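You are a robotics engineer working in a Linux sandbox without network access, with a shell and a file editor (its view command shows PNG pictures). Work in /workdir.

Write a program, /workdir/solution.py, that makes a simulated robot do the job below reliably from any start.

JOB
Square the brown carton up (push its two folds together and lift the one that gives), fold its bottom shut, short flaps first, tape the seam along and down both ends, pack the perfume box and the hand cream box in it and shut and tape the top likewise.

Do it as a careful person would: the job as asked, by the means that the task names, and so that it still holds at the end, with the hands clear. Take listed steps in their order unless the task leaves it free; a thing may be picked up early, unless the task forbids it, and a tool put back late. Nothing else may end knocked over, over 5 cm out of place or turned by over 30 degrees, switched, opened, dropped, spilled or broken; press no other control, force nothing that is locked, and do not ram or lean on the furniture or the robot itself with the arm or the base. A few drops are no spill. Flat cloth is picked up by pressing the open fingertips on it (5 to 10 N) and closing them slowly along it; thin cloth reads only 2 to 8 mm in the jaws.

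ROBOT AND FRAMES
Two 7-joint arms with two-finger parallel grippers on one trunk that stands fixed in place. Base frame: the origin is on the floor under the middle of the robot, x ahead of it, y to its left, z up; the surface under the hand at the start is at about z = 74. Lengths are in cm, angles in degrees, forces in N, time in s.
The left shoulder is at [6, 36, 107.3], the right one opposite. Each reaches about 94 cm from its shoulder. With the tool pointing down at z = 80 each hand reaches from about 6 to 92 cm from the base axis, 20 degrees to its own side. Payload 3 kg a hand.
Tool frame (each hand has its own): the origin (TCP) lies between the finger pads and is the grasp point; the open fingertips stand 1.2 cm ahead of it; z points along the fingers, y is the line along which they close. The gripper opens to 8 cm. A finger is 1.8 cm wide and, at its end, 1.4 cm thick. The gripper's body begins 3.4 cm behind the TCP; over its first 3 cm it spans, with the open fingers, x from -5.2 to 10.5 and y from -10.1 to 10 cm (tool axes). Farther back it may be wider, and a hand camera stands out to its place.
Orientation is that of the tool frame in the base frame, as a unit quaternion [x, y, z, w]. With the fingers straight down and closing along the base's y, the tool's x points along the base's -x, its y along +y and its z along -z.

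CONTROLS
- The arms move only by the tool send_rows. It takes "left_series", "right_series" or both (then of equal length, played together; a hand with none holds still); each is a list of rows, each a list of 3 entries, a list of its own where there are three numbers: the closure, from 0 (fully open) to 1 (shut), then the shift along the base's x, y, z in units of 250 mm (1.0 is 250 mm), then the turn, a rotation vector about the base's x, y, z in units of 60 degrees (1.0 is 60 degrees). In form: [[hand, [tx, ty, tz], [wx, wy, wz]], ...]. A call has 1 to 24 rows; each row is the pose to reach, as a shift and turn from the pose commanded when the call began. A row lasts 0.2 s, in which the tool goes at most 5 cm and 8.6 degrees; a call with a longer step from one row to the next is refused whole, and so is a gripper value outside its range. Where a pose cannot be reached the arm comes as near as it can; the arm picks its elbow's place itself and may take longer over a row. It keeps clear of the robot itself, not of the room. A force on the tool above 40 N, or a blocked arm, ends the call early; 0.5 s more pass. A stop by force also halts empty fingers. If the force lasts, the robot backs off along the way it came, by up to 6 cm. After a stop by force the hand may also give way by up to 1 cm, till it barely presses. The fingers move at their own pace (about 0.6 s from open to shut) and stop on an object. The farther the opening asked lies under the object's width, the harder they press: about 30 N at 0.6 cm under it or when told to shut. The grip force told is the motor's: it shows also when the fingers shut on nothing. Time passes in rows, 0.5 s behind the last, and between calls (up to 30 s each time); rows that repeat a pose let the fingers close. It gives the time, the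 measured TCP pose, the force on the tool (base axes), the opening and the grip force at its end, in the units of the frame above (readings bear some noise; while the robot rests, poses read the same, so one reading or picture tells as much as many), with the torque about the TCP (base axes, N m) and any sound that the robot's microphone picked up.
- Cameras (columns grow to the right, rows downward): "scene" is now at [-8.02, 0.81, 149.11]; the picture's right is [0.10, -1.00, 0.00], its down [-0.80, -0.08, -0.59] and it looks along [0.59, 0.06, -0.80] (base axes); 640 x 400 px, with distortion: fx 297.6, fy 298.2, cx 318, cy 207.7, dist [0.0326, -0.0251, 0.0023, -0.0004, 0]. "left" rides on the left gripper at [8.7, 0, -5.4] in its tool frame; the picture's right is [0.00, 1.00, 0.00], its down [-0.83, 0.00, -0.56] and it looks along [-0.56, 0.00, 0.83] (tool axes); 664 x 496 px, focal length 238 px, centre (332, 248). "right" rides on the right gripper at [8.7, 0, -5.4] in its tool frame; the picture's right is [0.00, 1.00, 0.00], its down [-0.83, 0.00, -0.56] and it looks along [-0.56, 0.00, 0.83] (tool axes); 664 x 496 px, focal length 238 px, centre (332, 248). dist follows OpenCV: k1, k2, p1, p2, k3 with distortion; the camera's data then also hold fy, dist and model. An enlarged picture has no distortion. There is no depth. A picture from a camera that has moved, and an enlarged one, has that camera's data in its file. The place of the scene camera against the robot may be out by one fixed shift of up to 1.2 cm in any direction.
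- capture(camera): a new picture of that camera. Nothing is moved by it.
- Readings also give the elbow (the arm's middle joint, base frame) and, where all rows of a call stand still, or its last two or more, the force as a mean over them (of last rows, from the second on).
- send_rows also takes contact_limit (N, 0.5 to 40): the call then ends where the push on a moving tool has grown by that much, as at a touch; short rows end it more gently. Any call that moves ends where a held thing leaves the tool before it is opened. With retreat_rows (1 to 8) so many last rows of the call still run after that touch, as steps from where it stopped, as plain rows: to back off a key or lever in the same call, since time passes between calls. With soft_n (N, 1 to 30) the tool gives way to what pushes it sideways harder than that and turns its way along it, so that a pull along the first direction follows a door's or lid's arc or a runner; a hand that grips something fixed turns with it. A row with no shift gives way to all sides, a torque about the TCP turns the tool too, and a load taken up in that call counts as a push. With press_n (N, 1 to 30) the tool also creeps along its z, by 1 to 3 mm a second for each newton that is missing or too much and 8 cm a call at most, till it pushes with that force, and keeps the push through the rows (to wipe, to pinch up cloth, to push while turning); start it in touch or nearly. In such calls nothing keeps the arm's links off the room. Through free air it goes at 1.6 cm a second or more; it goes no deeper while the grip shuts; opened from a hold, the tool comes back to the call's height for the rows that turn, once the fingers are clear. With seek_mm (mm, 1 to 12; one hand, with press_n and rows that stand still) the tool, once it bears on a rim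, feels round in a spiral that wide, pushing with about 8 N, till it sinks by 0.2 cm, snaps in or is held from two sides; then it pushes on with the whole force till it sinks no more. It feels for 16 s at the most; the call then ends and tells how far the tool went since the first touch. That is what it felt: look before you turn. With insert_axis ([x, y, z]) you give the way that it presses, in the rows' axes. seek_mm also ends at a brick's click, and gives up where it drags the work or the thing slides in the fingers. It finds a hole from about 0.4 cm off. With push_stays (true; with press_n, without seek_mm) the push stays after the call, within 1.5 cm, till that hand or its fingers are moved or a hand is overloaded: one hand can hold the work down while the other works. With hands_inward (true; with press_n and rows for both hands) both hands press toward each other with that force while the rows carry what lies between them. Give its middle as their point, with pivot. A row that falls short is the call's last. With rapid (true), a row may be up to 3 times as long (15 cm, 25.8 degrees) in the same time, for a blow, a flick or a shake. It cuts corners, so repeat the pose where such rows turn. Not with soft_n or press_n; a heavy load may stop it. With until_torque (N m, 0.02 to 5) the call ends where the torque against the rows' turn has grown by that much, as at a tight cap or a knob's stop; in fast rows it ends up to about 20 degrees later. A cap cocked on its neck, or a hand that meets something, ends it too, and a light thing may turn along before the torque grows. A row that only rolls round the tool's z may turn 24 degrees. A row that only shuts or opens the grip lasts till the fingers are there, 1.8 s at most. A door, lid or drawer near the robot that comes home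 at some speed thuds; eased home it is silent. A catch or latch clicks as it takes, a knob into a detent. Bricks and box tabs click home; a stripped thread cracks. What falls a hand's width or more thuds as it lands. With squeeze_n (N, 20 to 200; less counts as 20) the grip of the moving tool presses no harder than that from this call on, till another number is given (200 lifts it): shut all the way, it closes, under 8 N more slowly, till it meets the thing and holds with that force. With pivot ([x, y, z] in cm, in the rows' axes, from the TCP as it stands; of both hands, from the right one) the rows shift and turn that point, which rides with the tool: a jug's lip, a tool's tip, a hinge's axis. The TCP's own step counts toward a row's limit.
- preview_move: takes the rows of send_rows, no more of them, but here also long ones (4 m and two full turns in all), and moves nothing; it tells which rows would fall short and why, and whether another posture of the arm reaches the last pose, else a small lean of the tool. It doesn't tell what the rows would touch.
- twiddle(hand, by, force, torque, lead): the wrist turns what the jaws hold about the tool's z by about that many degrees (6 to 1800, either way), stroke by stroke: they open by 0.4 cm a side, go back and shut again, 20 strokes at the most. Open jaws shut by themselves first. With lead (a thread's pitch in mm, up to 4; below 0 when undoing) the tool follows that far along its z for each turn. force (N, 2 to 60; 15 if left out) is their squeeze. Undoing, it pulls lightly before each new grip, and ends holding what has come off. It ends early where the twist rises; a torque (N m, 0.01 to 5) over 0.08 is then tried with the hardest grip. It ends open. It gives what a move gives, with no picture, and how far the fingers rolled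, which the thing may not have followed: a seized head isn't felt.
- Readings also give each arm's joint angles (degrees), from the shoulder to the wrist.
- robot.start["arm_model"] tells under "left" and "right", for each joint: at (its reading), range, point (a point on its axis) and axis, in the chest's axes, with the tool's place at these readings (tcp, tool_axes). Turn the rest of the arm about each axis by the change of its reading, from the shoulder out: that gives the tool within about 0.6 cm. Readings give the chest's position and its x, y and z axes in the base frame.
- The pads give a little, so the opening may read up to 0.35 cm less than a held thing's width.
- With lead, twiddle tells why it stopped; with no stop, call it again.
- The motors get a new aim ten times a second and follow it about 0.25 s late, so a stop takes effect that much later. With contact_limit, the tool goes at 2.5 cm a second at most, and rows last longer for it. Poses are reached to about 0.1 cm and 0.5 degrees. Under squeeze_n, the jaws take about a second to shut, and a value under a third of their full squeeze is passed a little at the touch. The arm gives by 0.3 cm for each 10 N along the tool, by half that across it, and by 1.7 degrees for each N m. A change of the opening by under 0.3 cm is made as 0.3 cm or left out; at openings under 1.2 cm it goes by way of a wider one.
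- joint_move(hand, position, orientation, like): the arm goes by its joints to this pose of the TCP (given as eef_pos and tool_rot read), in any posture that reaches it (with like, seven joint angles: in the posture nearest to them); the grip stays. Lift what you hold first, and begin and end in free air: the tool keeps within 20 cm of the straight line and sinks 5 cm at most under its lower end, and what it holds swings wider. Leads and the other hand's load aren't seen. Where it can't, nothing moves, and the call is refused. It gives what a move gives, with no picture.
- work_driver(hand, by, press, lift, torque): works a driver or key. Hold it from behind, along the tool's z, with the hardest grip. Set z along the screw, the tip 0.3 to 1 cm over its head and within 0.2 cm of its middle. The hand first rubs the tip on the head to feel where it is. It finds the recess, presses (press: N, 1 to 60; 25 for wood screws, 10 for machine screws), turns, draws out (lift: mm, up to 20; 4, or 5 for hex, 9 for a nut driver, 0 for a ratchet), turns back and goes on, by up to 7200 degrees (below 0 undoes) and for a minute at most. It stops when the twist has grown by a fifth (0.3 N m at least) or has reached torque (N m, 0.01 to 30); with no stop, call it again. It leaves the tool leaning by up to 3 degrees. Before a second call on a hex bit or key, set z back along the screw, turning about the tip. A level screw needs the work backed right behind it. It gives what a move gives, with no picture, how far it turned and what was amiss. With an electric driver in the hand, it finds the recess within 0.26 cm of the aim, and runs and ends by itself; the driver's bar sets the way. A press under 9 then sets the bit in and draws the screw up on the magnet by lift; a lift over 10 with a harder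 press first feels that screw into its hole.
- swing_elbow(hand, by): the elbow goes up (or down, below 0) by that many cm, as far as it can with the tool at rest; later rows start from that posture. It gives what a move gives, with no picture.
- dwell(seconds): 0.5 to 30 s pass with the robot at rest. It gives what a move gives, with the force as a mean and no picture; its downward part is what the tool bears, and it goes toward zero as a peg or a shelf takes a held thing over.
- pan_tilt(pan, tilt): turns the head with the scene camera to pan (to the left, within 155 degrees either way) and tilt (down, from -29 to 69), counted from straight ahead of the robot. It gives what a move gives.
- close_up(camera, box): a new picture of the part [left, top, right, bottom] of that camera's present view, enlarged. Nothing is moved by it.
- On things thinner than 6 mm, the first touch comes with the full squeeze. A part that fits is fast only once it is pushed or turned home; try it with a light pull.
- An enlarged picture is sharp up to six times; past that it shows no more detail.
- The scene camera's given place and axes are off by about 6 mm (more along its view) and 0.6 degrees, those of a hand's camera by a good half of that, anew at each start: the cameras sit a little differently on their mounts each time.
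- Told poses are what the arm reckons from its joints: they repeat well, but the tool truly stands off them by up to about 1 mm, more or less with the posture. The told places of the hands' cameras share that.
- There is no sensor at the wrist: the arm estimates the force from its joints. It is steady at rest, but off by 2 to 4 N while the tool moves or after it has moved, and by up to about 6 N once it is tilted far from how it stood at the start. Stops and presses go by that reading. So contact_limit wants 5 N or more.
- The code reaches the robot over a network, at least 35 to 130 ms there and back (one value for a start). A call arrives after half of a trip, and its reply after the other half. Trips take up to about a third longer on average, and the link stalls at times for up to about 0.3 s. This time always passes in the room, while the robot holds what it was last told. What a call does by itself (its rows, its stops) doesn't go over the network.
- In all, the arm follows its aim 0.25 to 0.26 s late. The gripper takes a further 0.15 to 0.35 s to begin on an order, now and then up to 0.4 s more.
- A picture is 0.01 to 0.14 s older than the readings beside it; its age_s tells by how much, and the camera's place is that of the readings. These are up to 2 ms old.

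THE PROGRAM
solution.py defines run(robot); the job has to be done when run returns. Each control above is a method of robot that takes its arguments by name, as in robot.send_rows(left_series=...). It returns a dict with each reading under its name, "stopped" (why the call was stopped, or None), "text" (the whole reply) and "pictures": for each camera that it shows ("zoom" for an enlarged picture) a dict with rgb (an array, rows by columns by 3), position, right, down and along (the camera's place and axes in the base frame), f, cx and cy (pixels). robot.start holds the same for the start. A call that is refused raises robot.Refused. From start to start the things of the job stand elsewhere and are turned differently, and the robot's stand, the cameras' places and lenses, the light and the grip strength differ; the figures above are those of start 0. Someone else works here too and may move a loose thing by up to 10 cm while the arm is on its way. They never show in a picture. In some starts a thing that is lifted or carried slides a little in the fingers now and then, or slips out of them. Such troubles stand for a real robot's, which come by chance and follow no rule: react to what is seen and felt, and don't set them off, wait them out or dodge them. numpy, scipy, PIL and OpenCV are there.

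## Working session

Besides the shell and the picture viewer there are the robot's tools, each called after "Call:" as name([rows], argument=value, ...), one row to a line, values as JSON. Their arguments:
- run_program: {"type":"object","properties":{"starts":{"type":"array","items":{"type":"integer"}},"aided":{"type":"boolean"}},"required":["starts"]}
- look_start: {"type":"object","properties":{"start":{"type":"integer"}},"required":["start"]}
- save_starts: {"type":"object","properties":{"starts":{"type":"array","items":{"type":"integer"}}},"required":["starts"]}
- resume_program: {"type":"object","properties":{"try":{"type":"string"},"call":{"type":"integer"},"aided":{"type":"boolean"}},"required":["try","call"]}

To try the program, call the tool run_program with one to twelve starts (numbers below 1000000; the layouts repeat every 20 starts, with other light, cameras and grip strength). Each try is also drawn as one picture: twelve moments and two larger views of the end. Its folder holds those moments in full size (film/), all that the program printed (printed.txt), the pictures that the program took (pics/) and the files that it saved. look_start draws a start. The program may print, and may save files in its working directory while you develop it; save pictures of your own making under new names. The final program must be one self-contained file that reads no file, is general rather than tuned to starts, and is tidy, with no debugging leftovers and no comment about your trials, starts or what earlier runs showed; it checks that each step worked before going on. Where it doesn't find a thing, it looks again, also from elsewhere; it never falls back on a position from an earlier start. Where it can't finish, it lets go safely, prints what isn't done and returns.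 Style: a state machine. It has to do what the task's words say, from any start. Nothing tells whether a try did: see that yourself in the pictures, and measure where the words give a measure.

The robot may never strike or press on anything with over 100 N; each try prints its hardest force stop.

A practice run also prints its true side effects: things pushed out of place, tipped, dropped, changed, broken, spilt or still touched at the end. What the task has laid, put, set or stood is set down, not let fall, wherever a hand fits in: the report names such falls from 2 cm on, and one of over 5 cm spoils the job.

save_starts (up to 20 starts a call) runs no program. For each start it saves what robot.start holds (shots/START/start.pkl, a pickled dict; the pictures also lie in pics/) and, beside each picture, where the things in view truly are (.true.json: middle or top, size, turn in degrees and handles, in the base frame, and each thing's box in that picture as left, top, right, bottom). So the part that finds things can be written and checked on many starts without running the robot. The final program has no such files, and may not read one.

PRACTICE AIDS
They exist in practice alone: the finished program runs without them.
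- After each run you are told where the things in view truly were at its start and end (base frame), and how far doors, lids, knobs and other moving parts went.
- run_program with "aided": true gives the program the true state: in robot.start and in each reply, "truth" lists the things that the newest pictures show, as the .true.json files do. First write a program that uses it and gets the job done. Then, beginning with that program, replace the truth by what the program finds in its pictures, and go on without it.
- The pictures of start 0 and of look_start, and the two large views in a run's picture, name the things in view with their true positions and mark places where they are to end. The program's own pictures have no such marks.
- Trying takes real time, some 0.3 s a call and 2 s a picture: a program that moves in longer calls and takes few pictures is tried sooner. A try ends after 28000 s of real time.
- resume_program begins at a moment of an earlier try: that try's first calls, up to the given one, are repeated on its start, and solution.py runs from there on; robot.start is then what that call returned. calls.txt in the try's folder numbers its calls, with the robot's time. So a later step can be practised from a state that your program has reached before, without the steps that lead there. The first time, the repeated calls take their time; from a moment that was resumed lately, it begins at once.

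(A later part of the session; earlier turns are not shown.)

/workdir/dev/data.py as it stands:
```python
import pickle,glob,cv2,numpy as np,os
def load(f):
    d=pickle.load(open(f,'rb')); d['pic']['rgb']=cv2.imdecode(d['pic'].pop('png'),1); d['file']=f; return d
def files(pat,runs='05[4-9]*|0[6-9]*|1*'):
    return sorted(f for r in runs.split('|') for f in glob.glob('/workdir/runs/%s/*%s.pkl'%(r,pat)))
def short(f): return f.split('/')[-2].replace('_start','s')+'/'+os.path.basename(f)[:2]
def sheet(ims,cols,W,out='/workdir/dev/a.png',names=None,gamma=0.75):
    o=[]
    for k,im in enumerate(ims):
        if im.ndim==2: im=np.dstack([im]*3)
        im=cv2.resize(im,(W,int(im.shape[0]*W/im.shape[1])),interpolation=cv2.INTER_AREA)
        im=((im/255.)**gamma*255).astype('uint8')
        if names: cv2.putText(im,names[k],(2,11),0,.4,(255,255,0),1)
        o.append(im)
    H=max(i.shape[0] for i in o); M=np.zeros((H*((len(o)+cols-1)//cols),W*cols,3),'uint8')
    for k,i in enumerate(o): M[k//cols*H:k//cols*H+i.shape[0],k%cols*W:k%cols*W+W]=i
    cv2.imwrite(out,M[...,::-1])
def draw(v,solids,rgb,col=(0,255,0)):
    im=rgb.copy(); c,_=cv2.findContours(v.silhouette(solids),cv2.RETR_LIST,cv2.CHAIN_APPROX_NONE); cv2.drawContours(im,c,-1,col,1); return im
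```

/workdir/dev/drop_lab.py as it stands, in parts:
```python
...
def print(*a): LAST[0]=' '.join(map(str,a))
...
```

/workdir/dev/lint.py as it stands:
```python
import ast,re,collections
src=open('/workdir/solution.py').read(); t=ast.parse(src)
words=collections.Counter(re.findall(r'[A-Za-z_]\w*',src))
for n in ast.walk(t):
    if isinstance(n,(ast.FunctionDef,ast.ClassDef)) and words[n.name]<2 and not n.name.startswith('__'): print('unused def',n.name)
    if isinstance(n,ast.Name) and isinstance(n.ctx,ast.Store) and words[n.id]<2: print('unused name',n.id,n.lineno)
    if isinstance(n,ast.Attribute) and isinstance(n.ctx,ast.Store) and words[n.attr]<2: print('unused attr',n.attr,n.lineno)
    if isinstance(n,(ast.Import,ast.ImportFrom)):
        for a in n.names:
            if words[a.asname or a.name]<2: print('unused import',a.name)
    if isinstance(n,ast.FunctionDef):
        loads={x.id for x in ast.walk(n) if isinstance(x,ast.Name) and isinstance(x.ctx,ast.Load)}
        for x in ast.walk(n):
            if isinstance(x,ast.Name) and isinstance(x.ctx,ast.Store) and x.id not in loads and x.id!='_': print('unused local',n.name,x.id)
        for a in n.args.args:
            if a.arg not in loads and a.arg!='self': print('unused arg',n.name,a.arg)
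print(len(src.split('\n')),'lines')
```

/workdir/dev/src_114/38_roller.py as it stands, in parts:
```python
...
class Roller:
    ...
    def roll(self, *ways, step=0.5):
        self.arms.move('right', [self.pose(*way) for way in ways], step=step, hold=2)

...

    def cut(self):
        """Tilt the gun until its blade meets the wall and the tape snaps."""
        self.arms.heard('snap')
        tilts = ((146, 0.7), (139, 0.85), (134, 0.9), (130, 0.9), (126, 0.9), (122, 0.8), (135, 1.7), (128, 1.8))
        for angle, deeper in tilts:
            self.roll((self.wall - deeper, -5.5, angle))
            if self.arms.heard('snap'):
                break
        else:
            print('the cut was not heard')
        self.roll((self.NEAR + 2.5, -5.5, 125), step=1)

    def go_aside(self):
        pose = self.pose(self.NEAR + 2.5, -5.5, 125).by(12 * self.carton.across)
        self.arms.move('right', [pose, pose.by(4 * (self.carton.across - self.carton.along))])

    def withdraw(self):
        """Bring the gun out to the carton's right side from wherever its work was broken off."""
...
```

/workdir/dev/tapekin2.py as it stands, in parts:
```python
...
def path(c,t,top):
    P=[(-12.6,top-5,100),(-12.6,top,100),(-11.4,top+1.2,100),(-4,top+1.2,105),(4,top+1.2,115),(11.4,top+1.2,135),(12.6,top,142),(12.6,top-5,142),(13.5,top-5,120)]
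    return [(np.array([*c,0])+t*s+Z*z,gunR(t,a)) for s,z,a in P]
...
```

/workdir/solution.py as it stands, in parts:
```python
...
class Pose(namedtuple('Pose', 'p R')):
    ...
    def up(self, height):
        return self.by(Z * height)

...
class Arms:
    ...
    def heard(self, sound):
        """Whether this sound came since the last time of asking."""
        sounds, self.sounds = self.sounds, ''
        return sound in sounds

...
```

View /workdir/dev/a.png

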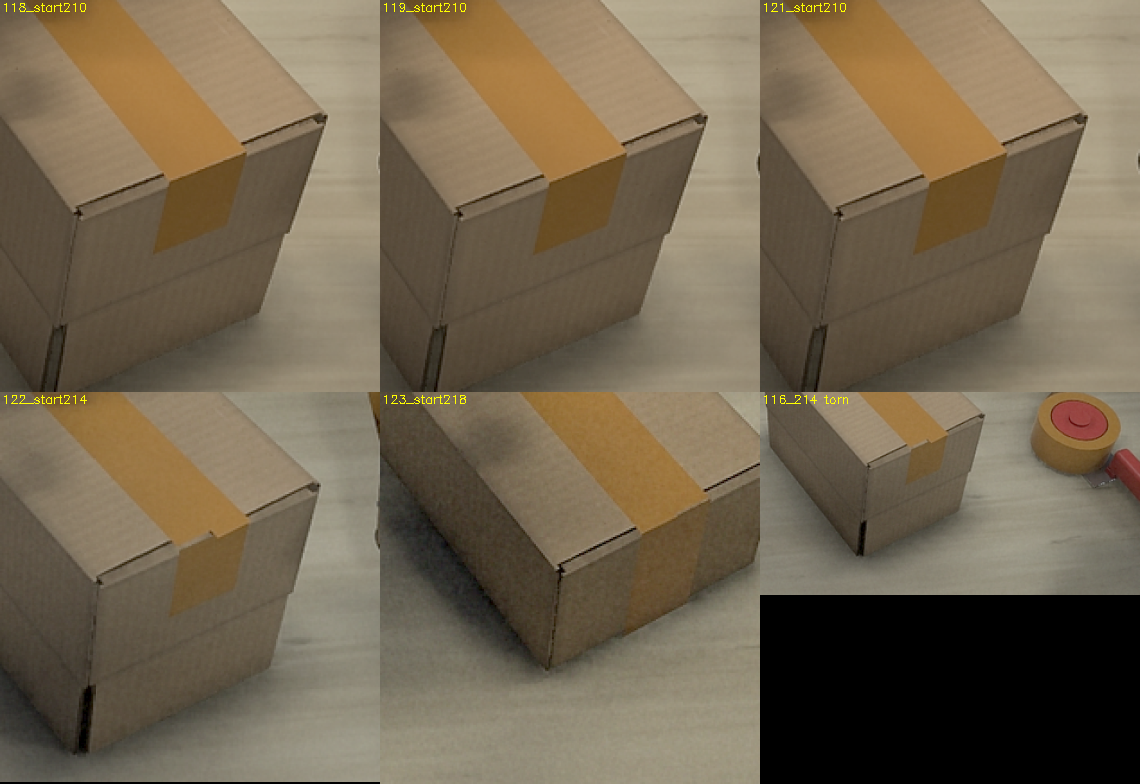

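```bash
cd /workdir; python3 - <<'EOF'
p='dev/src/38_roller.py'; s=open(p).read()
old=s[s.index('    def cut(self):'):s.index('    def go_aside(self):')]
new='''    def cut(self):
        """Tilt the gun until its blade meets the wall and the tape snaps.

        If the gun has sagged in the fingers, its roll meets the top edge first; so the later tilts are made higher up.
        """
        self.arms.heard('snap')
        tilts = ((0.7, -5.5, 146), (0.85, -5.5, 139), (0.9, -5.5, 134), (1.2, -4.0, 134),
                 (1.3, -3.7, 130), (1.4, -3.4, 126), (2.0, -3.1, 132), (2.1, -3.1, 126))
        for deeper, height, angle in tilts:
            self.roll((self.wall - deeper, height, angle))
            if self.arms.heard('snap'):
                break
        else:
            print('the cut was not heard')
        self.roll((self.NEAR + 2.5, -5.5, 125), step=1)

'''
open(p,'w').write(s.replace(old,new))
EOF
bash dev/build.sh final; diff dev/final_114.py solution.py; awk 'length>120' solution.py; python3 dev/lint.py; cp solution.py dev/final_124.py; rm -rf dev/src_124; cp -r dev/src dev/src_124
```

```text
1151c1151,1154
<         """Tilt the gun until its blade meets the wall and the tape snaps."""
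---
>         """Tilt the gun until its blade meets the wall and the tape snaps.
> 
>         If the gun has sagged in the fingers, its roll meets the top edge first; so the later tilts are made higher up.
>         """
1153,1155c1156,1159
<         tilts = ((146, 0.7), (139, 0.85), (134, 0.9), (130, 0.9), (126, 0.9), (122, 0.8), (135, 1.7), (128, 1.8))
<         for angle, deeper in tilts:
<             self.roll((self.wall - deeper, -5.5, angle))
---
>         tilts = ((0.7, -5.5, 146), (0.85, -5.5, 139), (0.9, -5.5, 134), (1.2, -4.0, 134),
>                  (1.3, -3.7, 130), (1.4, -3.4, 126), (2.0, -3.1, 132), (2.1, -3.1, 126))
>         for deeper, height, angle in tilts:
>             self.roll((self.wall - deeper, height, angle))
1745 lines
```

Call:
run_program(starts=[310,314,318,301,312,315])

```text
start 310: the program ran to its end; ended at 686 s after 319 calls; force stops 0; side effects: none; picture: runs/124_start310/film.png
truly, at the start (base frame, cm): brown carton middle [57.4, -11.1, 74.2], turned -77.0 degrees; perfume box middle [54.9, 22.0, 76.4], turned -129.0 degrees; brown carton inside top [53.3, -12.1, 81.8], turned -77.0 degrees; hand cream box middle [64.5, 14.9, 76.2], turned -124.0 degrees; wooden tray middle [59.7, 18.4, 74.6], turned -37.0 degrees; brown carton back wall middle [60.9, -25.7, 75.1], turned to 178.0 degrees (shut 90.0, open 0.0); brown carton back bottom flap middle [52.5, -27.7, 75.1], turned to 0.0 degrees (shut 90.0, open 0.0); red tape gun middle [59.5, -46.2, 76.9], turned -12.0 degrees; brown carton back top flap middle [69.3, -23.7, 75.1], turned to 0.0 degrees (shut 90.0, open 0.0); brown carton front bottom flap middle [49.0, -13.1, 74.2], turned to 0.0 degrees (shut 90.0, open 0.0); brown carton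 left wall middle [56.6, -7.7, 74.8], turned to 2.0 degrees (shut 90.0, open 0.0); brown carton left bottom flap middle [48.6, -9.6, 74.8], turned to 0.0 degrees (shut 90.0, open 0.0); brown carton front top flap middle [65.8, -9.2, 74.2], turned to 0.0 degrees (shut 90.0, open 0.0); brown carton left top flap middle [64.6, -5.8, 74.8], turned to 0.0 degrees (shut 90.0, open 0.0)
truly, at the end (base frame, cm): brown carton middle [52.8, -5.7, 79.0], turned 25.0 degrees; red tape gun middle [59.8, -46.5, 76.9], turned -13.0 degrees; brown carton left top flap middle [49.5, -15.7, 83.1], turned to 94.1 degrees (shut 90.0, open 0.0); wooden tray middle [59.7, 18.4, 74.6], turned -37.0 degrees; brown carton back top flap middle [57.9, -16.0, 83.8], turned to 90.5 degrees (shut 90.0, open 0.0); brown carton left wall middle [46.1, -17.4, 79.0], turned to 89.3 degrees (shut 90.0, open 0.0); brown carton back wall middle [59.6, -19.5, 79.0], turned to 90.7 degrees (shut 90.0, open 0.0); brown carton front top flap middle [54.5, -9.1, 83.8], turned to 90.5 degrees (shut 90.0, open 0.0)
truly, parts that move: brown carton back wall turns from 90 (shut) to 0 (open) degrees: 178 at the start, 45.7 to 178 on the way, 90.7 at the end; brown carton back bottom flap turns from 90 (shut) to 0 (open) degrees: 0 at the start, 0 to 90.6 on the way, 90.1 at the end; brown carton back top flap turns from 90 (shut) to 0 (open) degrees: 0 at the start, -93.8 to 90.5 on the way, 90.5 at the end; brown carton front bottom flap turns from 90 (shut) to 0 (open) degrees: 0 at the start, 0 to 90.5 on the way, 90.1 at the end; brown carton left wall turns from 90 (shut) to 0 (open) degrees: 2 at the start, 2 to 134.3 on the way, 89.3 at the end; brown carton left bottom flap turns from 90 (shut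) to 0 (open) degrees: 0 at the start, 0 to 155.3 on the way, 90.1 at the end; brown carton front top flap turns from 90 (shut) to 0 (open) degrees: 0 at the start, -94.4 to 90.5 on the way, 90.5 at the end; brown carton left top flap turns from 90 (shut) to 0 (open) degrees: 0 at the start, 0 to 157.2 on the way, 94.1 at the end
The carton is packed and taped.

start 314: the program ran to its end; ended at 857 s after 400 calls; force stops 0; side effects: none; picture: runs/124_start314/film.png
truly, at the start (base frame, cm): brown carton middle [52.1, -13.4, 74.2], turned -84.0 degrees; perfume box middle [64.6, 18.6, 76.4], turned 124.0 degrees; brown carton inside top [48.0, -13.9, 81.8], turned -84.0 degrees; hand cream box middle [55.0, 11.4, 76.2], turned 129.0 degrees; wooden tray middle [59.8, 15.0, 74.6], turned -143.0 degrees; brown carton back wall middle [53.8, -28.3, 75.1], turned to 178.0 degrees (shut 90.0, open 0.0); brown carton back top flap middle [62.4, -27.4, 75.1], turned to 0.0 degrees (shut 90.0, open 0.0); brown carton back bottom flap middle [45.3, -29.3, 75.1], turned to 0.0 degrees (shut 90.0, open 0.0); red tape gun middle [52.8, -47.2, 76.9], turned 16.0 degrees; brown carton front top flap middle [60.7, -12.5, 74.2], turned to 0.0 degrees (shut 90.0, open 0.0); brown carton left wall middle [51.7, -10.0, 74.8], turned to 2.0 degrees (shut 90.0, open 0.0); brown carton left top flap middle [59.9, -9.0, 74.8], turned to 0.0 degrees (shut 90.0, open 0.0); brown carton front bottom flap middle [43.6, -14.4, 74.2], turned to 0.0 degrees (shut 90.0, open 0.0); brown carton left bottom flap middle [43.6, -10.9, 74.8], turned to 0.0 degrees (shut 90.0, open 0.0); carton leaflet middle [90.8, -23.7, 87.3], turned -85.0 degrees
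truly, at the end (base frame, cm): brown carton middle [52.5, -7.0, 79.0], turned 25.0 degrees; red tape gun middle [52.8, -47.2, 76.9], turned 17.0 degrees; brown carton left top flap middle [49.3, -17.0, 83.3], turned to 92.1 degrees (shut 90.0, open 0.0); brown carton back top flap middle [57.7, -17.3, 83.8], turned to 90.5 degrees (shut 90.0, open 0.0); brown carton left wall middle [45.9, -18.7, 79.0], turned to 89.1 degrees (shut 90.0, open 0.0); wooden tray middle [59.8, 15.0, 74.6], turned -143.0 degrees; brown carton back wall middle [59.4, -20.7, 79.0], turned to 90.9 degrees (shut 90.0, open 0.0); brown carton front top flap middle [54.2, -10.4, 83.8], turned to 90.4 degrees (shut 90.0, open 0.0)
truly, parts that move: brown carton back wall turns from 90 (shut) to 0 (open) degrees: 178 at the start, 46.6 to 178 on the way, 90.9 at the end; brown carton back top flap turns from 90 (shut) to 0 (open) degrees: 0 at the start, -93.7 to 90.5 on the way, 90.5 at the end; brown carton back bottom flap turns from 90 (shut) to 0 (open) degrees: 0 at the start, 0 to 90.6 on the way, 90 at the end; brown carton front top flap turns from 90 (shut) to 0 (open) degrees: 0 at the start, -93.2 to 90.4 on the way, 90.4 at the end; brown carton left wall turns from 90 (shut) to 0 (open) degrees: 2 at the start, 2 to 133.4 on the way, 89.1 at the end; brown carton left top flap turns from 90 (shut) to 0 (open) degrees: 0 at the start, 0 to 153.4 on the way, 92.1 at the end; brown carton front bottom flap turns from 90 (shut) to 0 (open) degrees: 0 at the start, 0 to 90.5 on the way, 90 at the end; brown carton left bottom flap turns from 90 (shut) to 0 (open) degrees: 0 at the start, 0 to 155.5 on the way, 90.3 at the end
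tape: the tape gun has slid in the fingers
The carton is packed and taped.

start 318: the program ran to its end; ended at 827 s after 388 calls; force stops 0; side effects: none; picture: runs/124_start318/film.png
truly, at the start (base frame, cm): brown carton middle [44.1, -16.8, 74.2], turned -107.0 degrees; perfume box middle [52.4, 25.9, 76.4], turned -126.0 degrees; brown carton inside top [40.0, -15.6, 81.8], turned -107.0 degrees; hand cream box middle [62.4, 19.3, 76.2], turned -121.0 degrees; wooden tray middle [57.4, 22.6, 74.6], turned -34.0 degrees; brown carton back top flap middle [47.9, -33.7, 75.1], turned to 0.0 degrees (shut 90.0, open 0.0); brown carton front top flap middle [52.3, -19.4, 74.2], turned to 0.0 degrees (shut 90.0, open 0.0); brown carton back wall middle [39.6, -31.1, 75.1], turned to 178.0 degrees (shut 90.0, open 0.0); brown carton left top flap middle [53.0, -15.9, 74.8], turned to 0.0 degrees (shut 90.0, open 0.0); brown carton left wall middle [45.1, -13.4, 74.8], turned to 2.0 degrees (shut 90.0, open 0.0); brown carton back bottom flap middle [31.4, -28.6, 75.1], turned to 0.0 degrees (shut 90.0, open 0.0); brown carton front bottom flap middle [35.8, -14.2, 74.2], turned to 0.0 degrees (shut 90.0, open 0.0); brown carton left bottom flap middle [37.2, -11.0, 74.8], turned to 0.0 degrees (shut 90.0, open 0.0); red tape gun middle [45.5, -54.6, 76.9], turned -17.0 degrees; carton leaflet middle [85.5, -28.8, 87.3], turned -88.0 degrees
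truly, at the end (base frame, cm): brown carton middle [52.9, -5.7, 79.0], turned 25.0 degrees; red tape gun middle [45.9, -54.9, 76.9], turned -17.0 degrees; wooden tray middle [57.4, 22.6, 74.6], turned -34.0 degrees; brown carton left top flap middle [49.4, -16.1, 83.2], turned to 93.0 degrees (shut 90.0, open 0.0); brown carton back top flap middle [57.4, -16.4, 83.8], turned to 90.4 degrees (shut 90.0, open 0.0); brown carton left wall middle [45.9, -17.6, 79.0], turned to 92.1 degrees (shut 90.0, open 0.0); brown carton back wall middle [59.0, -19.9, 79.0], turned to 87.9 degrees (shut 90.0, open 0.0); brown carton front top flap middle [54.6, -9.2, 83.8], turned to 90.4 degrees (shut 90.0, open 0.0)
truly, parts that move: brown carton back top flap turns from 90 (shut) to 0 (open) degrees: 0 at the start, -93.3 to 90.4 on the way, 90.4 at the end; brown carton front top flap turns from 90 (shut) to 0 (open) degrees: 0 at the start, -94 to 90.4 on the way, 90.4 at the end; brown carton back wall turns from 90 (shut) to 0 (open) degrees: 178 at the start, 45 to 178 on the way, 87.9 at the end; brown carton left top flap turns from 90 (shut) to 0 (open) degrees: 0 at the start, 0 to 155.4 on the way, 93 at the end; brown carton left wall turns from 90 (shut) to 0 (open) degrees: 2 at the start, 2 to 135 on the way, 92.1 at the end; brown carton back bottom flap turns from 90 (shut) to 0 (open) degrees: 0 at the start, 0 to 90.4 on the way, 90 at the end; brown carton front bottom flap turns from 90 (shut) to 0 (open) degrees: 0 at the start, 0 to 90.4 on the way, 90 at the end; brown carton left bottom flap turns from 90 (shut) to 0 (open) degrees: 0 at the start, 0 to 156.1 on the way, 90.5 at the end
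place_flat: stopped in row 1 (left hand): the arm was blocked (hand on the other arm); the commanded pose is now the measured one
tape: the tape gun has slid in the fingers
The carton is packed and taped.

start 301: the program ran to its end; ended at 799 s after 351 calls; force stops 0; side effects: none; picture: runs/124_start301/film.png
truly, at the start (base frame, cm): brown carton middle [70.1, -10.1, 74.2], turned -70.0 degrees; perfume box middle [77.6, 17.5, 76.4], turned 36.0 degrees; brown carton inside top [66.1, -11.5, 81.8], turned -70.0 degrees; hand cream box middle [70.1, 26.9, 76.2], turned 41.0 degrees; brown carton back bottom flap middle [67.0, -27.1, 75.1], turned to 0.0 degrees (shut 90.0, open 0.0); brown carton front bottom flap middle [62.0, -13.0, 74.2], turned to 0.0 degrees (shut 90.0, open 0.0); brown carton left bottom flap middle [61.1, -9.5, 74.8], turned to 0.0 degrees (shut 90.0, open 0.0); brown carton back wall middle [75.1, -24.2, 75.1], turned to 178.0 degrees (shut 90.0, open 0.0); brown carton left wall middle [68.9, -6.8, 74.8], turned to 2.0 degrees (shut 90.0, open 0.0); wooden tray middle [73.9, 22.2, 74.6], turned 129.0 degrees; red tape gun middle [72.1, -49.6, 76.9], turned -13.0 degrees; brown carton back top flap middle [83.2, -21.3, 75.1], turned to 0.0 degrees (shut 90.0, open 0.0); brown carton front top flap middle [78.2, -7.2, 74.2], turned to 0.0 degrees (shut 90.0, open 0.0); brown carton left top flap middle [76.7, -4.0, 74.8], turned to 0.0 degrees (shut 90.0, open 0.0)
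truly, at the end (base frame, cm): brown carton middle [57.6, -8.2, 79.0], turned 16.0 degrees; brown carton left top flap middle [52.9, -17.4, 83.1], turned to 94.1 degrees (shut 90.0, open 0.0); brown carton back top flap middle [61.4, -19.1, 83.8], turned to 90.3 degrees (shut 90.0, open 0.0); brown carton left wall middle [49.3, -18.6, 79.0], turned to 87.5 degrees (shut 90.0, open 0.0); brown carton back wall middle [62.5, -22.8, 79.0], turned to 92.5 degrees (shut 90.0, open 0.0); brown carton front top flap middle [58.7, -11.9, 83.8], turned to 90.4 degrees (shut 90.0, open 0.0); red tape gun middle [71.6, -49.6, 76.9], turned -13.0 degrees
truly, parts that move: brown carton back bottom flap turns from 90 (shut) to 0 (open) degrees: 0 at the start, -2 to 90.5 on the way, 90 at the end; brown carton front bottom flap turns from 90 (shut) to 0 (open) degrees: 0 at the start, -1.8 to 90.4 on the way, 90 at the end; brown carton left bottom flap turns from 90 (shut) to 0 (open) degrees: 0 at the start, 0 to 154.6 on the way, 89.7 at the end; brown carton back wall turns from 90 (shut) to 0 (open) degrees: 178 at the start, 45 to 178 on the way, 92.5 at the end; brown carton left wall turns from 90 (shut) to 0 (open) degrees: 2 at the start, 2 to 135 on the way, 87.5 at the end; brown carton back top flap turns from 90 (shut) to 0 (open) degrees: 0 at the start, -93.4 to 90.4 on the way, 90.3 at the end; brown carton front top flap turns from 90 (shut) to 0 (open) degrees: 0 at the start, -94.3 to 90.4 on the way, 90.4 at the end; brown carton left top flap turns from 90 (shut) to 0 (open) degrees: 0 at the start, 0 to 157.1 on the way, 94.1 at the end
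The carton is packed and taped.

start 312: the program ran to its end; ended at 704 s after 330 calls; force stops 0; side effects: none; picture: runs/124_start312/film.png
truly, at the start (base frame, cm): brown carton middle [63.9, -15.5, 74.2], turned -69.0 degrees; perfume box middle [58.6, 21.3, 76.4], turned 164.0 degrees; brown carton inside top [59.9, -17.0, 81.8], turned -69.0 degrees; hand cream box middle [55.8, 9.6, 76.2], turned 169.0 degrees; wooden tray middle [57.2, 15.5, 74.6], turned -103.0 degrees; brown carton left bottom flap middle [54.9, -15.1, 74.8], turned to 0.0 degrees (shut 90.0, open 0.0); brown carton front bottom flap middle [55.8, -18.5, 74.2], turned to 0.0 degrees (shut 90.0, open 0.0); brown carton back bottom flap middle [61.1, -32.6, 75.1], turned to 0.0 degrees (shut 90.0, open 0.0); brown carton left wall middle [62.6, -12.2, 74.8], turned to 2.0 degrees (shut 90.0, open 0.0); brown carton back wall middle [69.2, -29.5, 75.1], turned to 178.0 degrees (shut 90.0, open 0.0); brown carton left top flap middle [70.4, -9.3, 74.8], turned to 0.0 degrees (shut 90.0, open 0.0); brown carton front top flap middle [72.0, -12.5, 74.2], turned to 0.0 degrees (shut 90.0, open 0.0); brown carton back top flap middle [77.2, -26.5, 75.1], turned to 0.0 degrees (shut 90.0, open 0.0); red tape gun middle [58.6, -55.5, 76.9], turned 8.0 degrees
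truly, at the end (base frame, cm): brown carton middle [53.0, -7.9, 79.0], turned 26.0 degrees; brown carton left top flap middle [49.6, -18.3, 83.1], turned to 94.5 degrees (shut 90.0, open 0.0); red tape gun middle [58.9, -55.4, 76.9], turned 8.0 degrees; brown carton back top flap middle [57.6, -18.5, 83.8], turned to 90.4 degrees (shut 90.0, open 0.0); wooden tray middle [57.2, 15.5, 74.6], turned -103.0 degrees; brown carton left wall middle [46.1, -19.9, 79.0], turned to 92.1 degrees (shut 90.0, open 0.0); brown carton back wall middle [59.2, -21.9, 79.0], turned to 87.9 degrees (shut 90.0, open 0.0); brown carton front top flap middle [54.7, -11.3, 83.8], turned to 90.4 degrees (shut 90.0, open 0.0)
truly, parts that move: brown carton left bottom flap turns from 90 (shut) to 0 (open) degrees: 0 at the start, 0 to 156.2 on the way, 90.5 at the end; brown carton front bottom flap turns from 90 (shut) to 0 (open) degrees: 0 at the start, 0 to 90.4 on the way, 90 at the end; brown carton back bottom flap turns from 90 (shut) to 0 (open) degrees: 0 at the start, 0 to 90.4 on the way, 90 at the end; brown carton left wall turns from 90 (shut) to 0 (open) degrees: 2 at the start, 2 to 135 on the way, 92.1 at the end; brown carton back wall turns from 90 (shut) to 0 (open) degrees: 178 at the start, 45 to 178 on the way, 87.9 at the end; brown carton left top flap turns from 90 (shut) to 0 (open) degrees: 0 at the start, 0 to 157.8 on the way, 94.5 at the end; brown carton front top flap turns from 90 (shut) to 0 (open) degrees: 0 at the start, -95.2 to 90.4 on the way, 90.4 at the end; brown carton back top flap turns from 90 (shut) to 0 (open) degrees: 0 at the start, -93.2 to 90.5 on the way, 90.4 at the end
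The carton is packed and taped.

start 315: the program ran to its end; ended at 714 s after 330 calls; force stops 1, the hardest at 40 N; side effects: none; picture: runs/124_start315/film.png
truly, at the start (base frame, cm): brown carton middle [49.0, 0.1, 74.2], turned 3.0 degrees; perfume box middle [65.0, 25.0, 76.4], turned 89.0 degrees; brown carton inside top [49.2, -4.1, 81.8], turned 3.0 degrees; hand cream box middle [53.0, 24.7, 76.2], turned 93.0 degrees; wooden tray middle [59.0, 24.8, 74.6], turned -179.0 degrees; carton leaflet middle [85.7, -20.1, 87.3], turned -97.0 degrees; brown carton front top flap middle [48.6, 8.7, 74.2], turned to 0.0 degrees (shut 90.0, open 0.0); brown carton left top flap middle [45.1, 8.1, 74.8], turned to 0.0 degrees (shut 90.0, open 0.0); brown carton back bottom flap middle [64.4, -7.9, 75.1], turned to 0.0 degrees (shut 90.0, open 0.0); brown carton back top flap middle [63.6, 9.4, 75.1], turned to 0.0 degrees (shut 90.0, open 0.0); brown carton front bottom flap middle [49.4, -8.6, 74.2], turned to 0.0 degrees (shut 90.0, open 0.0); brown carton left wall middle [45.5, -0.1, 74.8], turned to 2.0 degrees (shut 90.0, open 0.0); brown carton back wall middle [64.0, 0.8, 75.1], turned to 178.0 degrees (shut 90.0, open 0.0); red tape gun middle [44.9, -42.4, 76.9], turned -11.0 degrees; brown carton left bottom flap middle [45.9, -8.3, 74.8], turned to 0.0 degrees (shut 90.0, open 0.0)
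truly, at the end (base frame, cm): brown carton middle [52.5, -1.9, 79.0], turned 25.0 degrees; red tape gun middle [45.2, -43.0, 76.9], turned -11.0 degrees; wooden tray middle [59.0, 24.8, 74.6], turned -179.0 degrees; brown carton front top flap middle [54.1, -5.4, 83.8], turned to 90.5 degrees (shut 90.0, open 0.0); brown carton left top flap middle [49.2, -12.0, 83.2], turned to 93.3 degrees (shut 90.0, open 0.0); brown carton back top flap middle [57.6, -12.3, 83.8], turned to 90.4 degrees (shut 90.0, open 0.0); brown carton left wall middle [45.8, -13.6, 79.0], turned to 89.3 degrees (shut 90.0, open 0.0); brown carton back wall middle [59.2, -15.8, 79.0], turned to 90.7 degrees (shut 90.0, open 0.0)
truly, parts that move: brown carton front top flap turns from 90 (shut) to 0 (open) degrees: 0 at the start, -94.1 to 90.5 on the way, 90.5 at the end; brown carton left top flap turns from 90 (shut) to 0 (open) degrees: 0 at the start, 0 to 155.9 on the way, 93.3 at the end; brown carton back bottom flap turns from 90 (shut) to 0 (open) degrees: 0 at the start, 0 to 90.5 on the way, 90 at the end; brown carton back top flap turns from 90 (shut) to 0 (open) degrees: 0 at the start, -94 to 90.5 on the way, 90.4 at the end; brown carton front bottom flap turns from 90 (shut) to 0 (open) degrees: 0 at the start, 0 to 90.5 on the way, 90 at the end; brown carton left wall turns from 90 (shut) to 0 (open) degrees: 2 at the start, 2 to 133.1 on the way, 89.3 at the end; brown carton back wall turns from 90 (shut) to 0 (open) degrees: 178 at the start, 46.9 to 178 on the way, 90.7 at the end; brown carton left bottom flap turns from 90 (shut) to 0 (open) degrees: 0 at the start, 0 to 156.2 on the way, 90.6 at the end
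The carton is packed and taped.
```

```bash
cd /workdir; python3 dev/proof.py '124_*'; sed -n 1,45p runs/124_start318/calls.txt | awk '{printf "%s %s %s | ", $1,$2,$4}'; echo; sed -n 1,30p runs/116_start218/calls.txt | awk '{printf "%s %s %s | ", $1,$2,$4}'; echo; ls runs/124_start318/film; ls runs/124_start318/pics | grep png | head -30 | tr '\n' ' '; grep -n "jolts" solution.py; grep -n "def drag_pose" -A8 solution.py; grep -n "def both" -A6 solution.py; grep -n "def look_at_flat" -A10 solution.py
```

```text
301 ['198_right.png', '394_right.png'] 291_zoom.png
310 ['178_right.png', '363_right.png'] 272_zoom.png
312 ['185_right.png', '374_right.png'] 279_zoom.png
314 ['259_right.png', '446_right.png'] 352_zoom.png
315 ['188_right.png', '373_right.png'] 282_zoom.png
318 ['252_right.png', '434_right.png'] 344_zoom.png
1 1.7 send_rows | 2 3.5 joint_move | 3 4.9 joint_move | 4 4.9 close_up | 5 5.0 capture | 6 5.1 capture | 7 5.2 close_up | 8 5.3 capture | 9 5.3 capture | 10 5.8 close_up | 11 6.0 close_up | 12 6.0 capture | 13 6.1 capture | 14 6.5 close_up | 15 6.6 close_up | 16 6.7 capture | 17 6.8 capture | 18 13.1 close_up | 19 13.2 capture | 20 13.2 capture | 21 13.7 close_up | 22 18.7 send_rows | 23 18.7 capture | 24 18.8 capture | 25 21.2 send_rows | 26 23.4 send_rows | 27 27.9 send_rows | 28 28.6 send_rows | 29 30.7 send_rows | 30 34.4 send_rows | 31 37.6 joint_move | 32 41.3 joint_move | 33 42.3 send_rows | 34 43.0 joint_move | 35 43.8 joint_move | 36 43.8 close_up | 37 43.9 capture | 38 43.9 capture | 39 48.9 send_rows | 40 49.0 capture | 41 49.0 capture | 42 52.1 send_rows | 43 54.2 send_rows | 44 55.8 send_rows | 45 56.9 send_rows | 
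1 1.6 send_rows | 2 3.6 joint_move | 3 5.2 joint_move | 4 5.3 close_up | 5 5.5 capture | 6 5.7 capture | 7 5.9 close_up | 8 6.0 capture | 9 6.2 capture | 10 6.7 close_up | 11 6.9 close_up | 12 7.1 capture | 13 7.3 capture | 14 7.8 close_up | 15 8.0 close_up | 16 8.2 capture | 17 8.3 capture | 18 15.9 close_up | 19 16.0 capture | 20 16.2 capture | 21 16.8 close_up | 22 23.1 send_rows | 23 23.3 capture | 24 23.4 capture | 25 25.8 send_rows | 26 28.0 send_rows | 27 31.1 send_rows | 28 32.1 send_rows | 29 32.2 capture | 30 32.4 capture | 
00_0s.png
01_28s.png
02_70s.png
03_109s.png
04_149s.png
05_187s.png
06_265s.png
07_334s.png
08_419s.png
09_524s.png
10_725s.png
11_827s.png
000_left.png 000_right.png 000_scene.png 004_zoom.png 005_left.png 006_right.png 008_zoom.png 009_left.png 010_right.png 011_zoom.png 012_zoom.png 013_left.png 014_right.png 015_zoom.png 016_zoom.png 017_left.png 018_right.png 019_zoom.png 021_left.png 022_right.png 023_zoom.png 026_left.png 027_right.png 042_zoom.png 043_left.png 044_right.png 047_left.png 048_right.png 054_left.png 055_right.png 207:    def play(self, paths, step=4.5, hold=0, jolts=0, **options):
210:        So many jolts are forgiven: the move goes on from the row in which it was stopped.
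226:                if not (jolts and row):
228:                jolts, played = jolts - 1, int(row[1]) - 1
1372:        arms.both(pose, [(first,)], step=0.3, hold=3, jolts=1)
1374:            arms.both(pose, [(angle,) for angle in angles if angle > first], hold=2, jolts=1)
1380:        arms.move('right', [arms.aim['right'].up(-0.35)], hold=2, brace=True, jolts=1)
555:def drag_pose(hand, middle, line_yaw, height):
556-    """Shut fingers on the flat carton, on either side of a middle point, cameras outward."""
557-    outward = line_yaw + (180 if hand == 'left' else 0)
558-    p = middle + heading(outward) * 10
559-    to_shoulder = np.append(SHOULDER[hand][:2] - p[:2], 0)
560-    R = tool(outward, yaw_of(to_shoulder), float(np.clip(3 * (np.linalg.norm(to_shoulder) - 75), 10, 20)))
561-    return Pose(np.array([p[0], p[1], TABLE + height]) - R[:, 2] * TIP, R)
562-
563-
262:    def both(self, pose_of, ways, **options):
263-        """Move both hands through pose_of(hand, *way) for each way."""
264-        return self.play({hand: [pose_of(hand, *way) for way in ways] for hand in HANDS}, **options)
265-
266-    def grip(self, hand, closure, **options):
267-        self.closure[hand] = closure
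268-        self.move(hand, [self.aim[hand]], hold=6, **options)
1346:    def look_at_flat(self, guess):
1347-        self.carton = self.eyes.from_hands(HANDS, 'carton', flat_model(), guess)
1348-        self.expect(self.carton)
1349-        return self.carton
1350-
1351-    def square(self):
1352-        """Push the folds together, lift the right one, and bend the walls past square so that they stay."""
1353-        arms, first = self.arms, self.stage.short
1354-        flat = self.carton if self.stage == FLAT else self.carton.moved(WIDTH / 2 - fold_slide(first))
1355-
1356-        def apart(hand, lift):
```

View /workdir/dev/a.png

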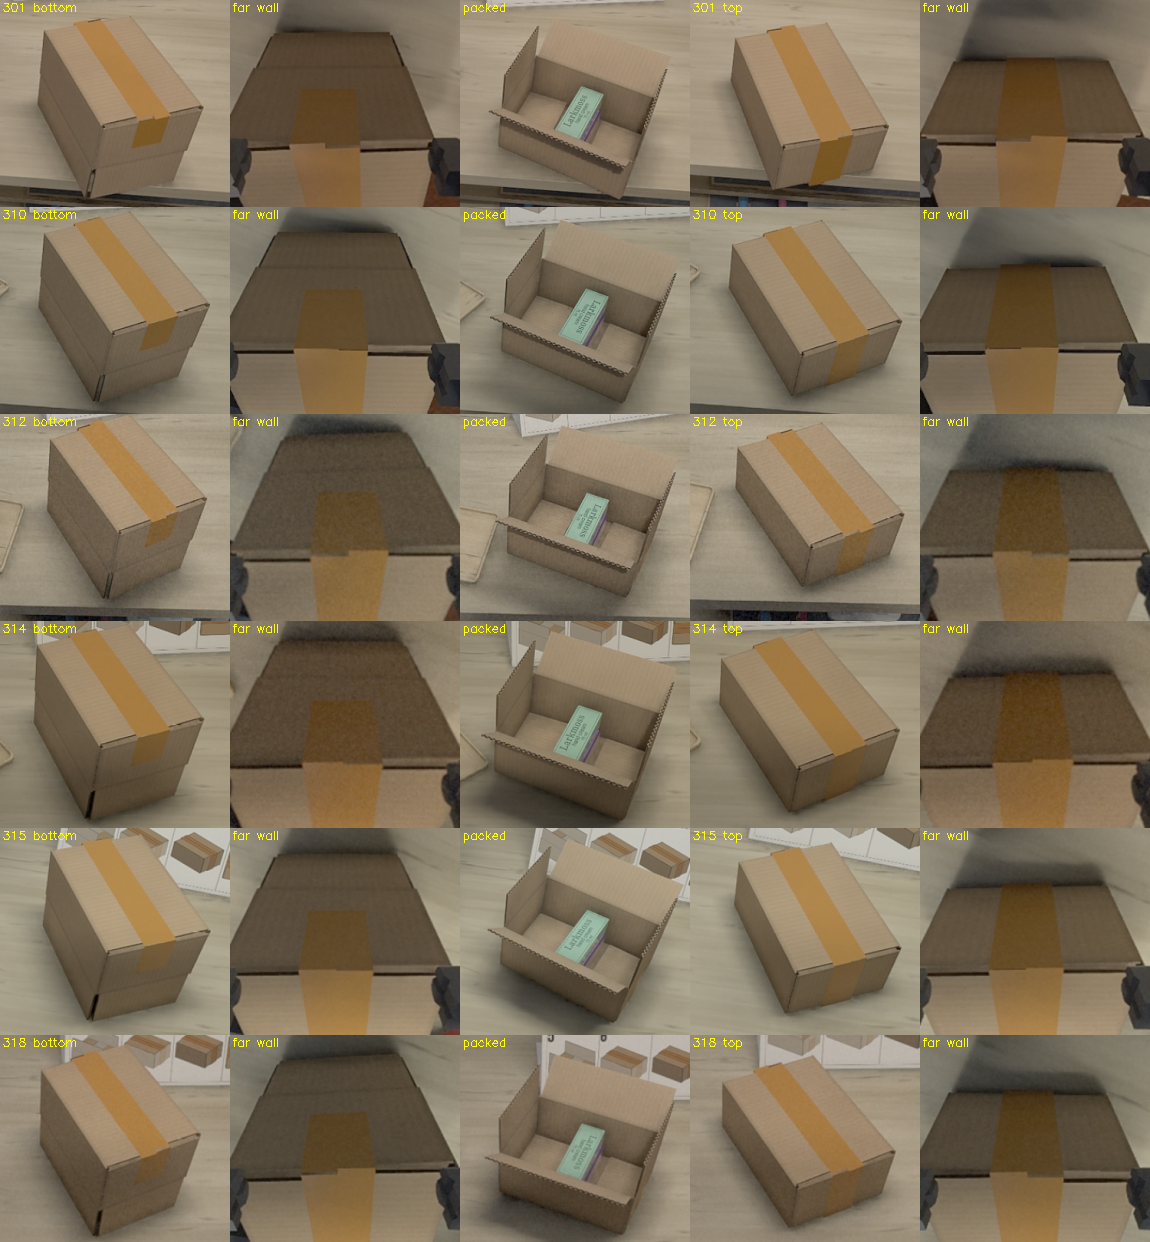

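```bash
cd /workdir; python3 - <<'EOF'
import sys; sys.path.insert(0,'dev')
from data import *
im=cv2.imread('runs/124_start318/film/01_28s.png')[...,::-1]
z=cv2.imread('runs/124_start318/pics/042_zoom.png')[...,::-1]
sheet([im[40:330,130:560],z],2,560,gamma=.65)
EOF
grep -n "def drag_path" -A32 solution.py; grep -n "def squaring_spot" -A16 solution.py; grep -l "other arm" runs/*/printed.txt runs/*/log.txt 2>/dev/null | tr '\n' ' '; grep -n "def forearm_points" -A12 solution.py; grep -n "^HAND\b\|^HAND_\|def points_of" -A4 solution.py
```

```text
828:    def drag_path(self, start, goal):
829-        """Spots through which the flat carton can be slid and turned to its goal."""
830-        count = max(2, math.ceil(abs(goal.yaw - start.yaw) / 10))
831-        path = [start]
832-        for share in np.arange(count) / count:
833-            wish = start.toward(goal, share)
834-            if share == 0 and abs(goal.yaw - start.yaw) < 15:
835-                continue
836-            xs = [x for x in np.arange(-8, 8.1) + path[-1].x if self.edge + 9 < x] or [self.edge + 10]
837-            points = outline(Spot(0, 0, wish.yaw), FLAT_HALF, OPEN_END)
838-            path.append(Spot(*self.roomiest(points, wish, xs, np.arange(-8, 8.1) + path[-1].y, 2.0), wish.yaw))
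839-        return path + [goal]
840-
841-    def route(self, model, start, goal):
842-        """Spots through which a thing can be slid round the others, found by a wave that spreads from the goal."""
843-        points, steps = np.vstack([solid[::5] for solid in model]), np.array([3, 3, 15])
844-        cells = np.stack(np.meshgrid(*(np.arange(-n, n + 1) for n in (15, 21, 16)), indexing='ij'), -1)
845-        goal = goal.facing(start.yaw, 360)
846-        spots = cells * steps + goal
847-        turned = np.array([points @ turn(Z, yaw).T for yaw in spots[0, 0, :, 2]])
848-        room = self.clearance(turned + (spots * [1, 1, 0] + Z * TABLE)[..., None, :])
849-        room = np.minimum(room, spots[..., 0] - self.edge - 8)
850-        toll = 1 + 0.1 * np.linalg.norm(cells, axis=-1) + 3 * np.maximum(3 - room, 0) ** 2
851-        cost = np.where(cells.any(-1), np.inf, 0)
852-        for _ in range(50):
853-            cost = np.minimum(cost, toll + minimum_filter(cost, 3))
854-        route, cell = [start], np.rint((np.array(start) - goal) / steps)
855-        while cell.any():
856-            around = np.abs(cells - cell).max(-1) <= 1
857-            if not np.isfinite(cost[around]).any():
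858-                raise Trouble('there is no way back across the table')
859-            cell = cells[around][cost[around].argmin()]
860-            route.append(Spot(*(cell * steps + goal)))
820:    def squaring_spot(self, station):
821-        """Where the flat carton should lie so that the hands can open it and pick it up."""
822-        xs, ys = np.arange(max(self.edge + 9, 43), max(self.edge + 14, 65)), np.arange(-25, -3.9)
823-        spots = [Spot(*self.roomiest(self.squaring_points(Spot(0, 0, yaw)), station, xs, ys), yaw)
824-                 for yaw in (250, 260, 270, 280)]
825-        return max(spots, key=lambda spot: min(self.clearance(self.squaring_points(spot)), 2.5)
826-                   - 0.05 * spot.distance(station) - 0.02 * abs(spot.yaw - 268))
827-
828-    def drag_path(self, start, goal):
829-        """Spots through which the flat carton can be slid and turned to its goal."""
830-        count = max(2, math.ceil(abs(goal.yaw - start.yaw) / 10))
831-        path = [start]
832-        for share in np.arange(count) / count:
833-            wish = start.toward(goal, share)
834-            if share == 0 and abs(goal.yaw - start.yaw) < 15:
835-                continue
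836-            xs = [x for x in np.arange(-8, 8.1) + path[-1].x if self.edge + 9 < x] or [self.edge + 10]
runs/031_start3/printed.txt runs/032_start3/printed.txt runs/033_start3/printed.txt runs/034_start3/printed.txt runs/074_start10/printed.txt runs/124_start318/printed.txt runs/060_start2/log.txt runs/071_start0/log.txt runs/074_start10/log.txt 746:def forearm_points(hand, pose):
747-    """The underside of the forearm, which runs level from the wrist when the arm is stretched."""
748-    wrist = pose.p - WRIST * pose.R[:, 2]
749-    forearm = Spot(*wrist[:2], yaw_of(SHOULDER[hand] - wrist))
750-    return np.array([forearm.at(along, across, wrist[2] - depth)
751-                     for along, depth in ((9, 7), (16, 6), (24, 4)) for across in (-5, 0, 5)])
752-
753-
754-def outline(spot, half_along, half_across):
755-    steps = np.linspace(-1, 1, 13)
756-    rim = [(a, b) for a in steps for b in (-1, 1)] + [(a, b) for a in (-1, 1) for b in steps]
757-    return np.array([spot.at(a * half_along, b * half_across) for a, b in rim])
758-
732:HAND_POINTS = hand_points()
733-Obstacle = namedtuple('Obstacle', 'spot half radius height')
734-
735-
736:def points_of(poses):
737-    return np.vstack([HAND_POINTS @ R.T + p for p, R in poses])
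738-
739-
740-def gripping_points(name, box):
```

View /workdir/dev/a.png

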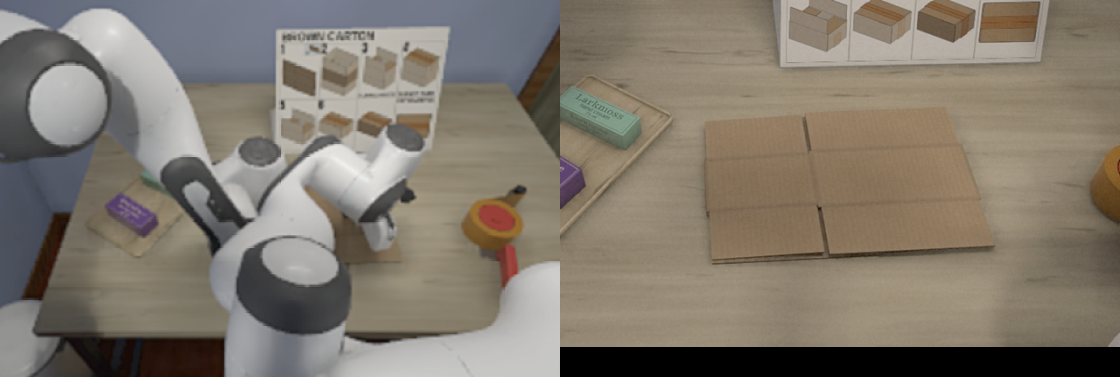

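```bash
cd /workdir; for r in 060_start2 071_start0 074_start10; do echo == $r; grep -n -B3 -A1 "other arm" runs/$r/log.txt | cut -c1-260 | head -8; done; grep -n -i "elbow" solution.py; sed -n '/    def park/,/^# ------/p' solution.py; python3 - <<'EOF'
import sys; sys.path.insert(0,'dev')
from data import *
ims=[];names=[]
for r in ('124_start318','116_start218','117_start218'):
    f=sorted(glob.glob('runs/%s/film/01_*'%r))[0]; ims.append(cv2.imread(f)[...,::-1]); names.append(r+' '+os.path.basename(f))
ims.append(cv2.imread('runs/124_start318/pics/026_left.png')[...,::-1]); names.append('026 left')
sheet(ims,4,320,names=names,gamma=.65)
EOF
```

```text
== 060_start2
156-left_gripper_force: 0.0
157-left_joint angles: [24.7, 35.3, 37.1, 99.5, -39.9, 51.3, 81.1]
158-left_elbow: [25.4, 21.61, 129.31]
159:left hand out of reach, approached as far as the arm can: row 12 (row 12: the arm would meet the other arm; short by 1.8 cm and 0.0 degrees)
160-right_eef_pos: [67.46, -11.3, 96.73]
== 071_start0
1-STATE #13 t=16 probe elbows 0 0
2-   start l [41.8 -14.8 84.1] e[0.0 0.0 0.0] F[-1.1 -0.2 -0.5] w0.00 g24 J[30,34,25,111,-22,40,3] | r [49.8 -33.1 84.1] e[0.0 0.0 0.0] F[-1.1 -0.5 -0.3] w0.00 g23 J[18,9,-14,149,6,22,-114]
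3-[24.81, 20.81, 129.3] [18.89, -33.8, 137.2]
4:left hand would fall short: row 2 (row 2: the arm would meet the other arm; short by 2.5 cm and 0.0 degrees; another posture of the arm reaches the last pose)
5-   0 l [41.8 -14.8 83.2] e[-0.0 -0.1 0.1] F[-1.3 0.1 -1.1] w0.00 g23 J[31,35,25,110,-23,39,3] | r [49.8 -33.1 83.0] e[0.0 0.0 -0.0] F[-1.5 0.0 0.5] w0.00 g22 J[18,11,-13,149,7,20,-115]
== 074_start10
105-    roll [-5.0 1.1 98.0] lag -0.15 dz 0.05 F[1.1 -0.9 -6.0] w2.21 g39 slide 0.52 1 (0.0s)
106-   #148 send_rows ['heard: snap'] None
107-    roll [9.0 0.9 130.0] lag -0.76 dz 0.29 F[0.8 -1.6 -7.2] w2.21 g39 slide 0.52 0 (0.0s)
108:   #153 send_rows [] stopped in row 1 (left hand): the arm was blocked (arm near the other arm); the commanded pose is now the measured one
109-   TROUBLE l [47.8 3.3 93.2] e[0.0 0.0 0.0] F[0.7 1.4 0.8] w7.98 g0 J[-64,-50,96,126,58,64,-39] | r [25.5 9.0 108.9] e[0.0 0.0 0.0] F[-0.5 -1.0 -7.3] w2.21 g39 J[26,-28,39,159,164,52,-11]
137:    """Whether the elbow's range lets the wrist be that far from the shoulder."""
1459:        """Both hands stand upright over the long sides, so that the elbows stay in."""
    def park(self, *hands):
        """Lift the hands clear and bring the arms to their resting posture, out of the scene's view."""
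        hands = hands or HANDS
        paths = {}
        for hand in hands:
            lifted, goal = self.aim[hand].at_height(max(self.aim[hand].p[2], self.CLEAR_HEIGHT)), self.PARK[hand].p
            paths[hand] = [lifted, lifted.by(0.2 * (goal - lifted.p))]
        with suppress(Trouble):
            self.play(paths)
        for hand in hands:
            if self.aim[hand].p[2] < TABLE + 13:
                raise Trouble('the %s hand could not be lifted clear' % hand)
            self.swing(hand, self.PARK[hand], self.PARK_JOINTS[hand])

    def swing(self, hand, pose, joints):
        """Go through free air to a pose, in the posture nearest to these joint angles."""
        self.call('joint_move', hand=hand, position=pose.p.tolist(), like=joints,
                  orientation=Rotation.from_matrix(pose.R).as_quat().tolist())
        self.sync(hand)


# ---------------------------------------------------------------- what things look like
```

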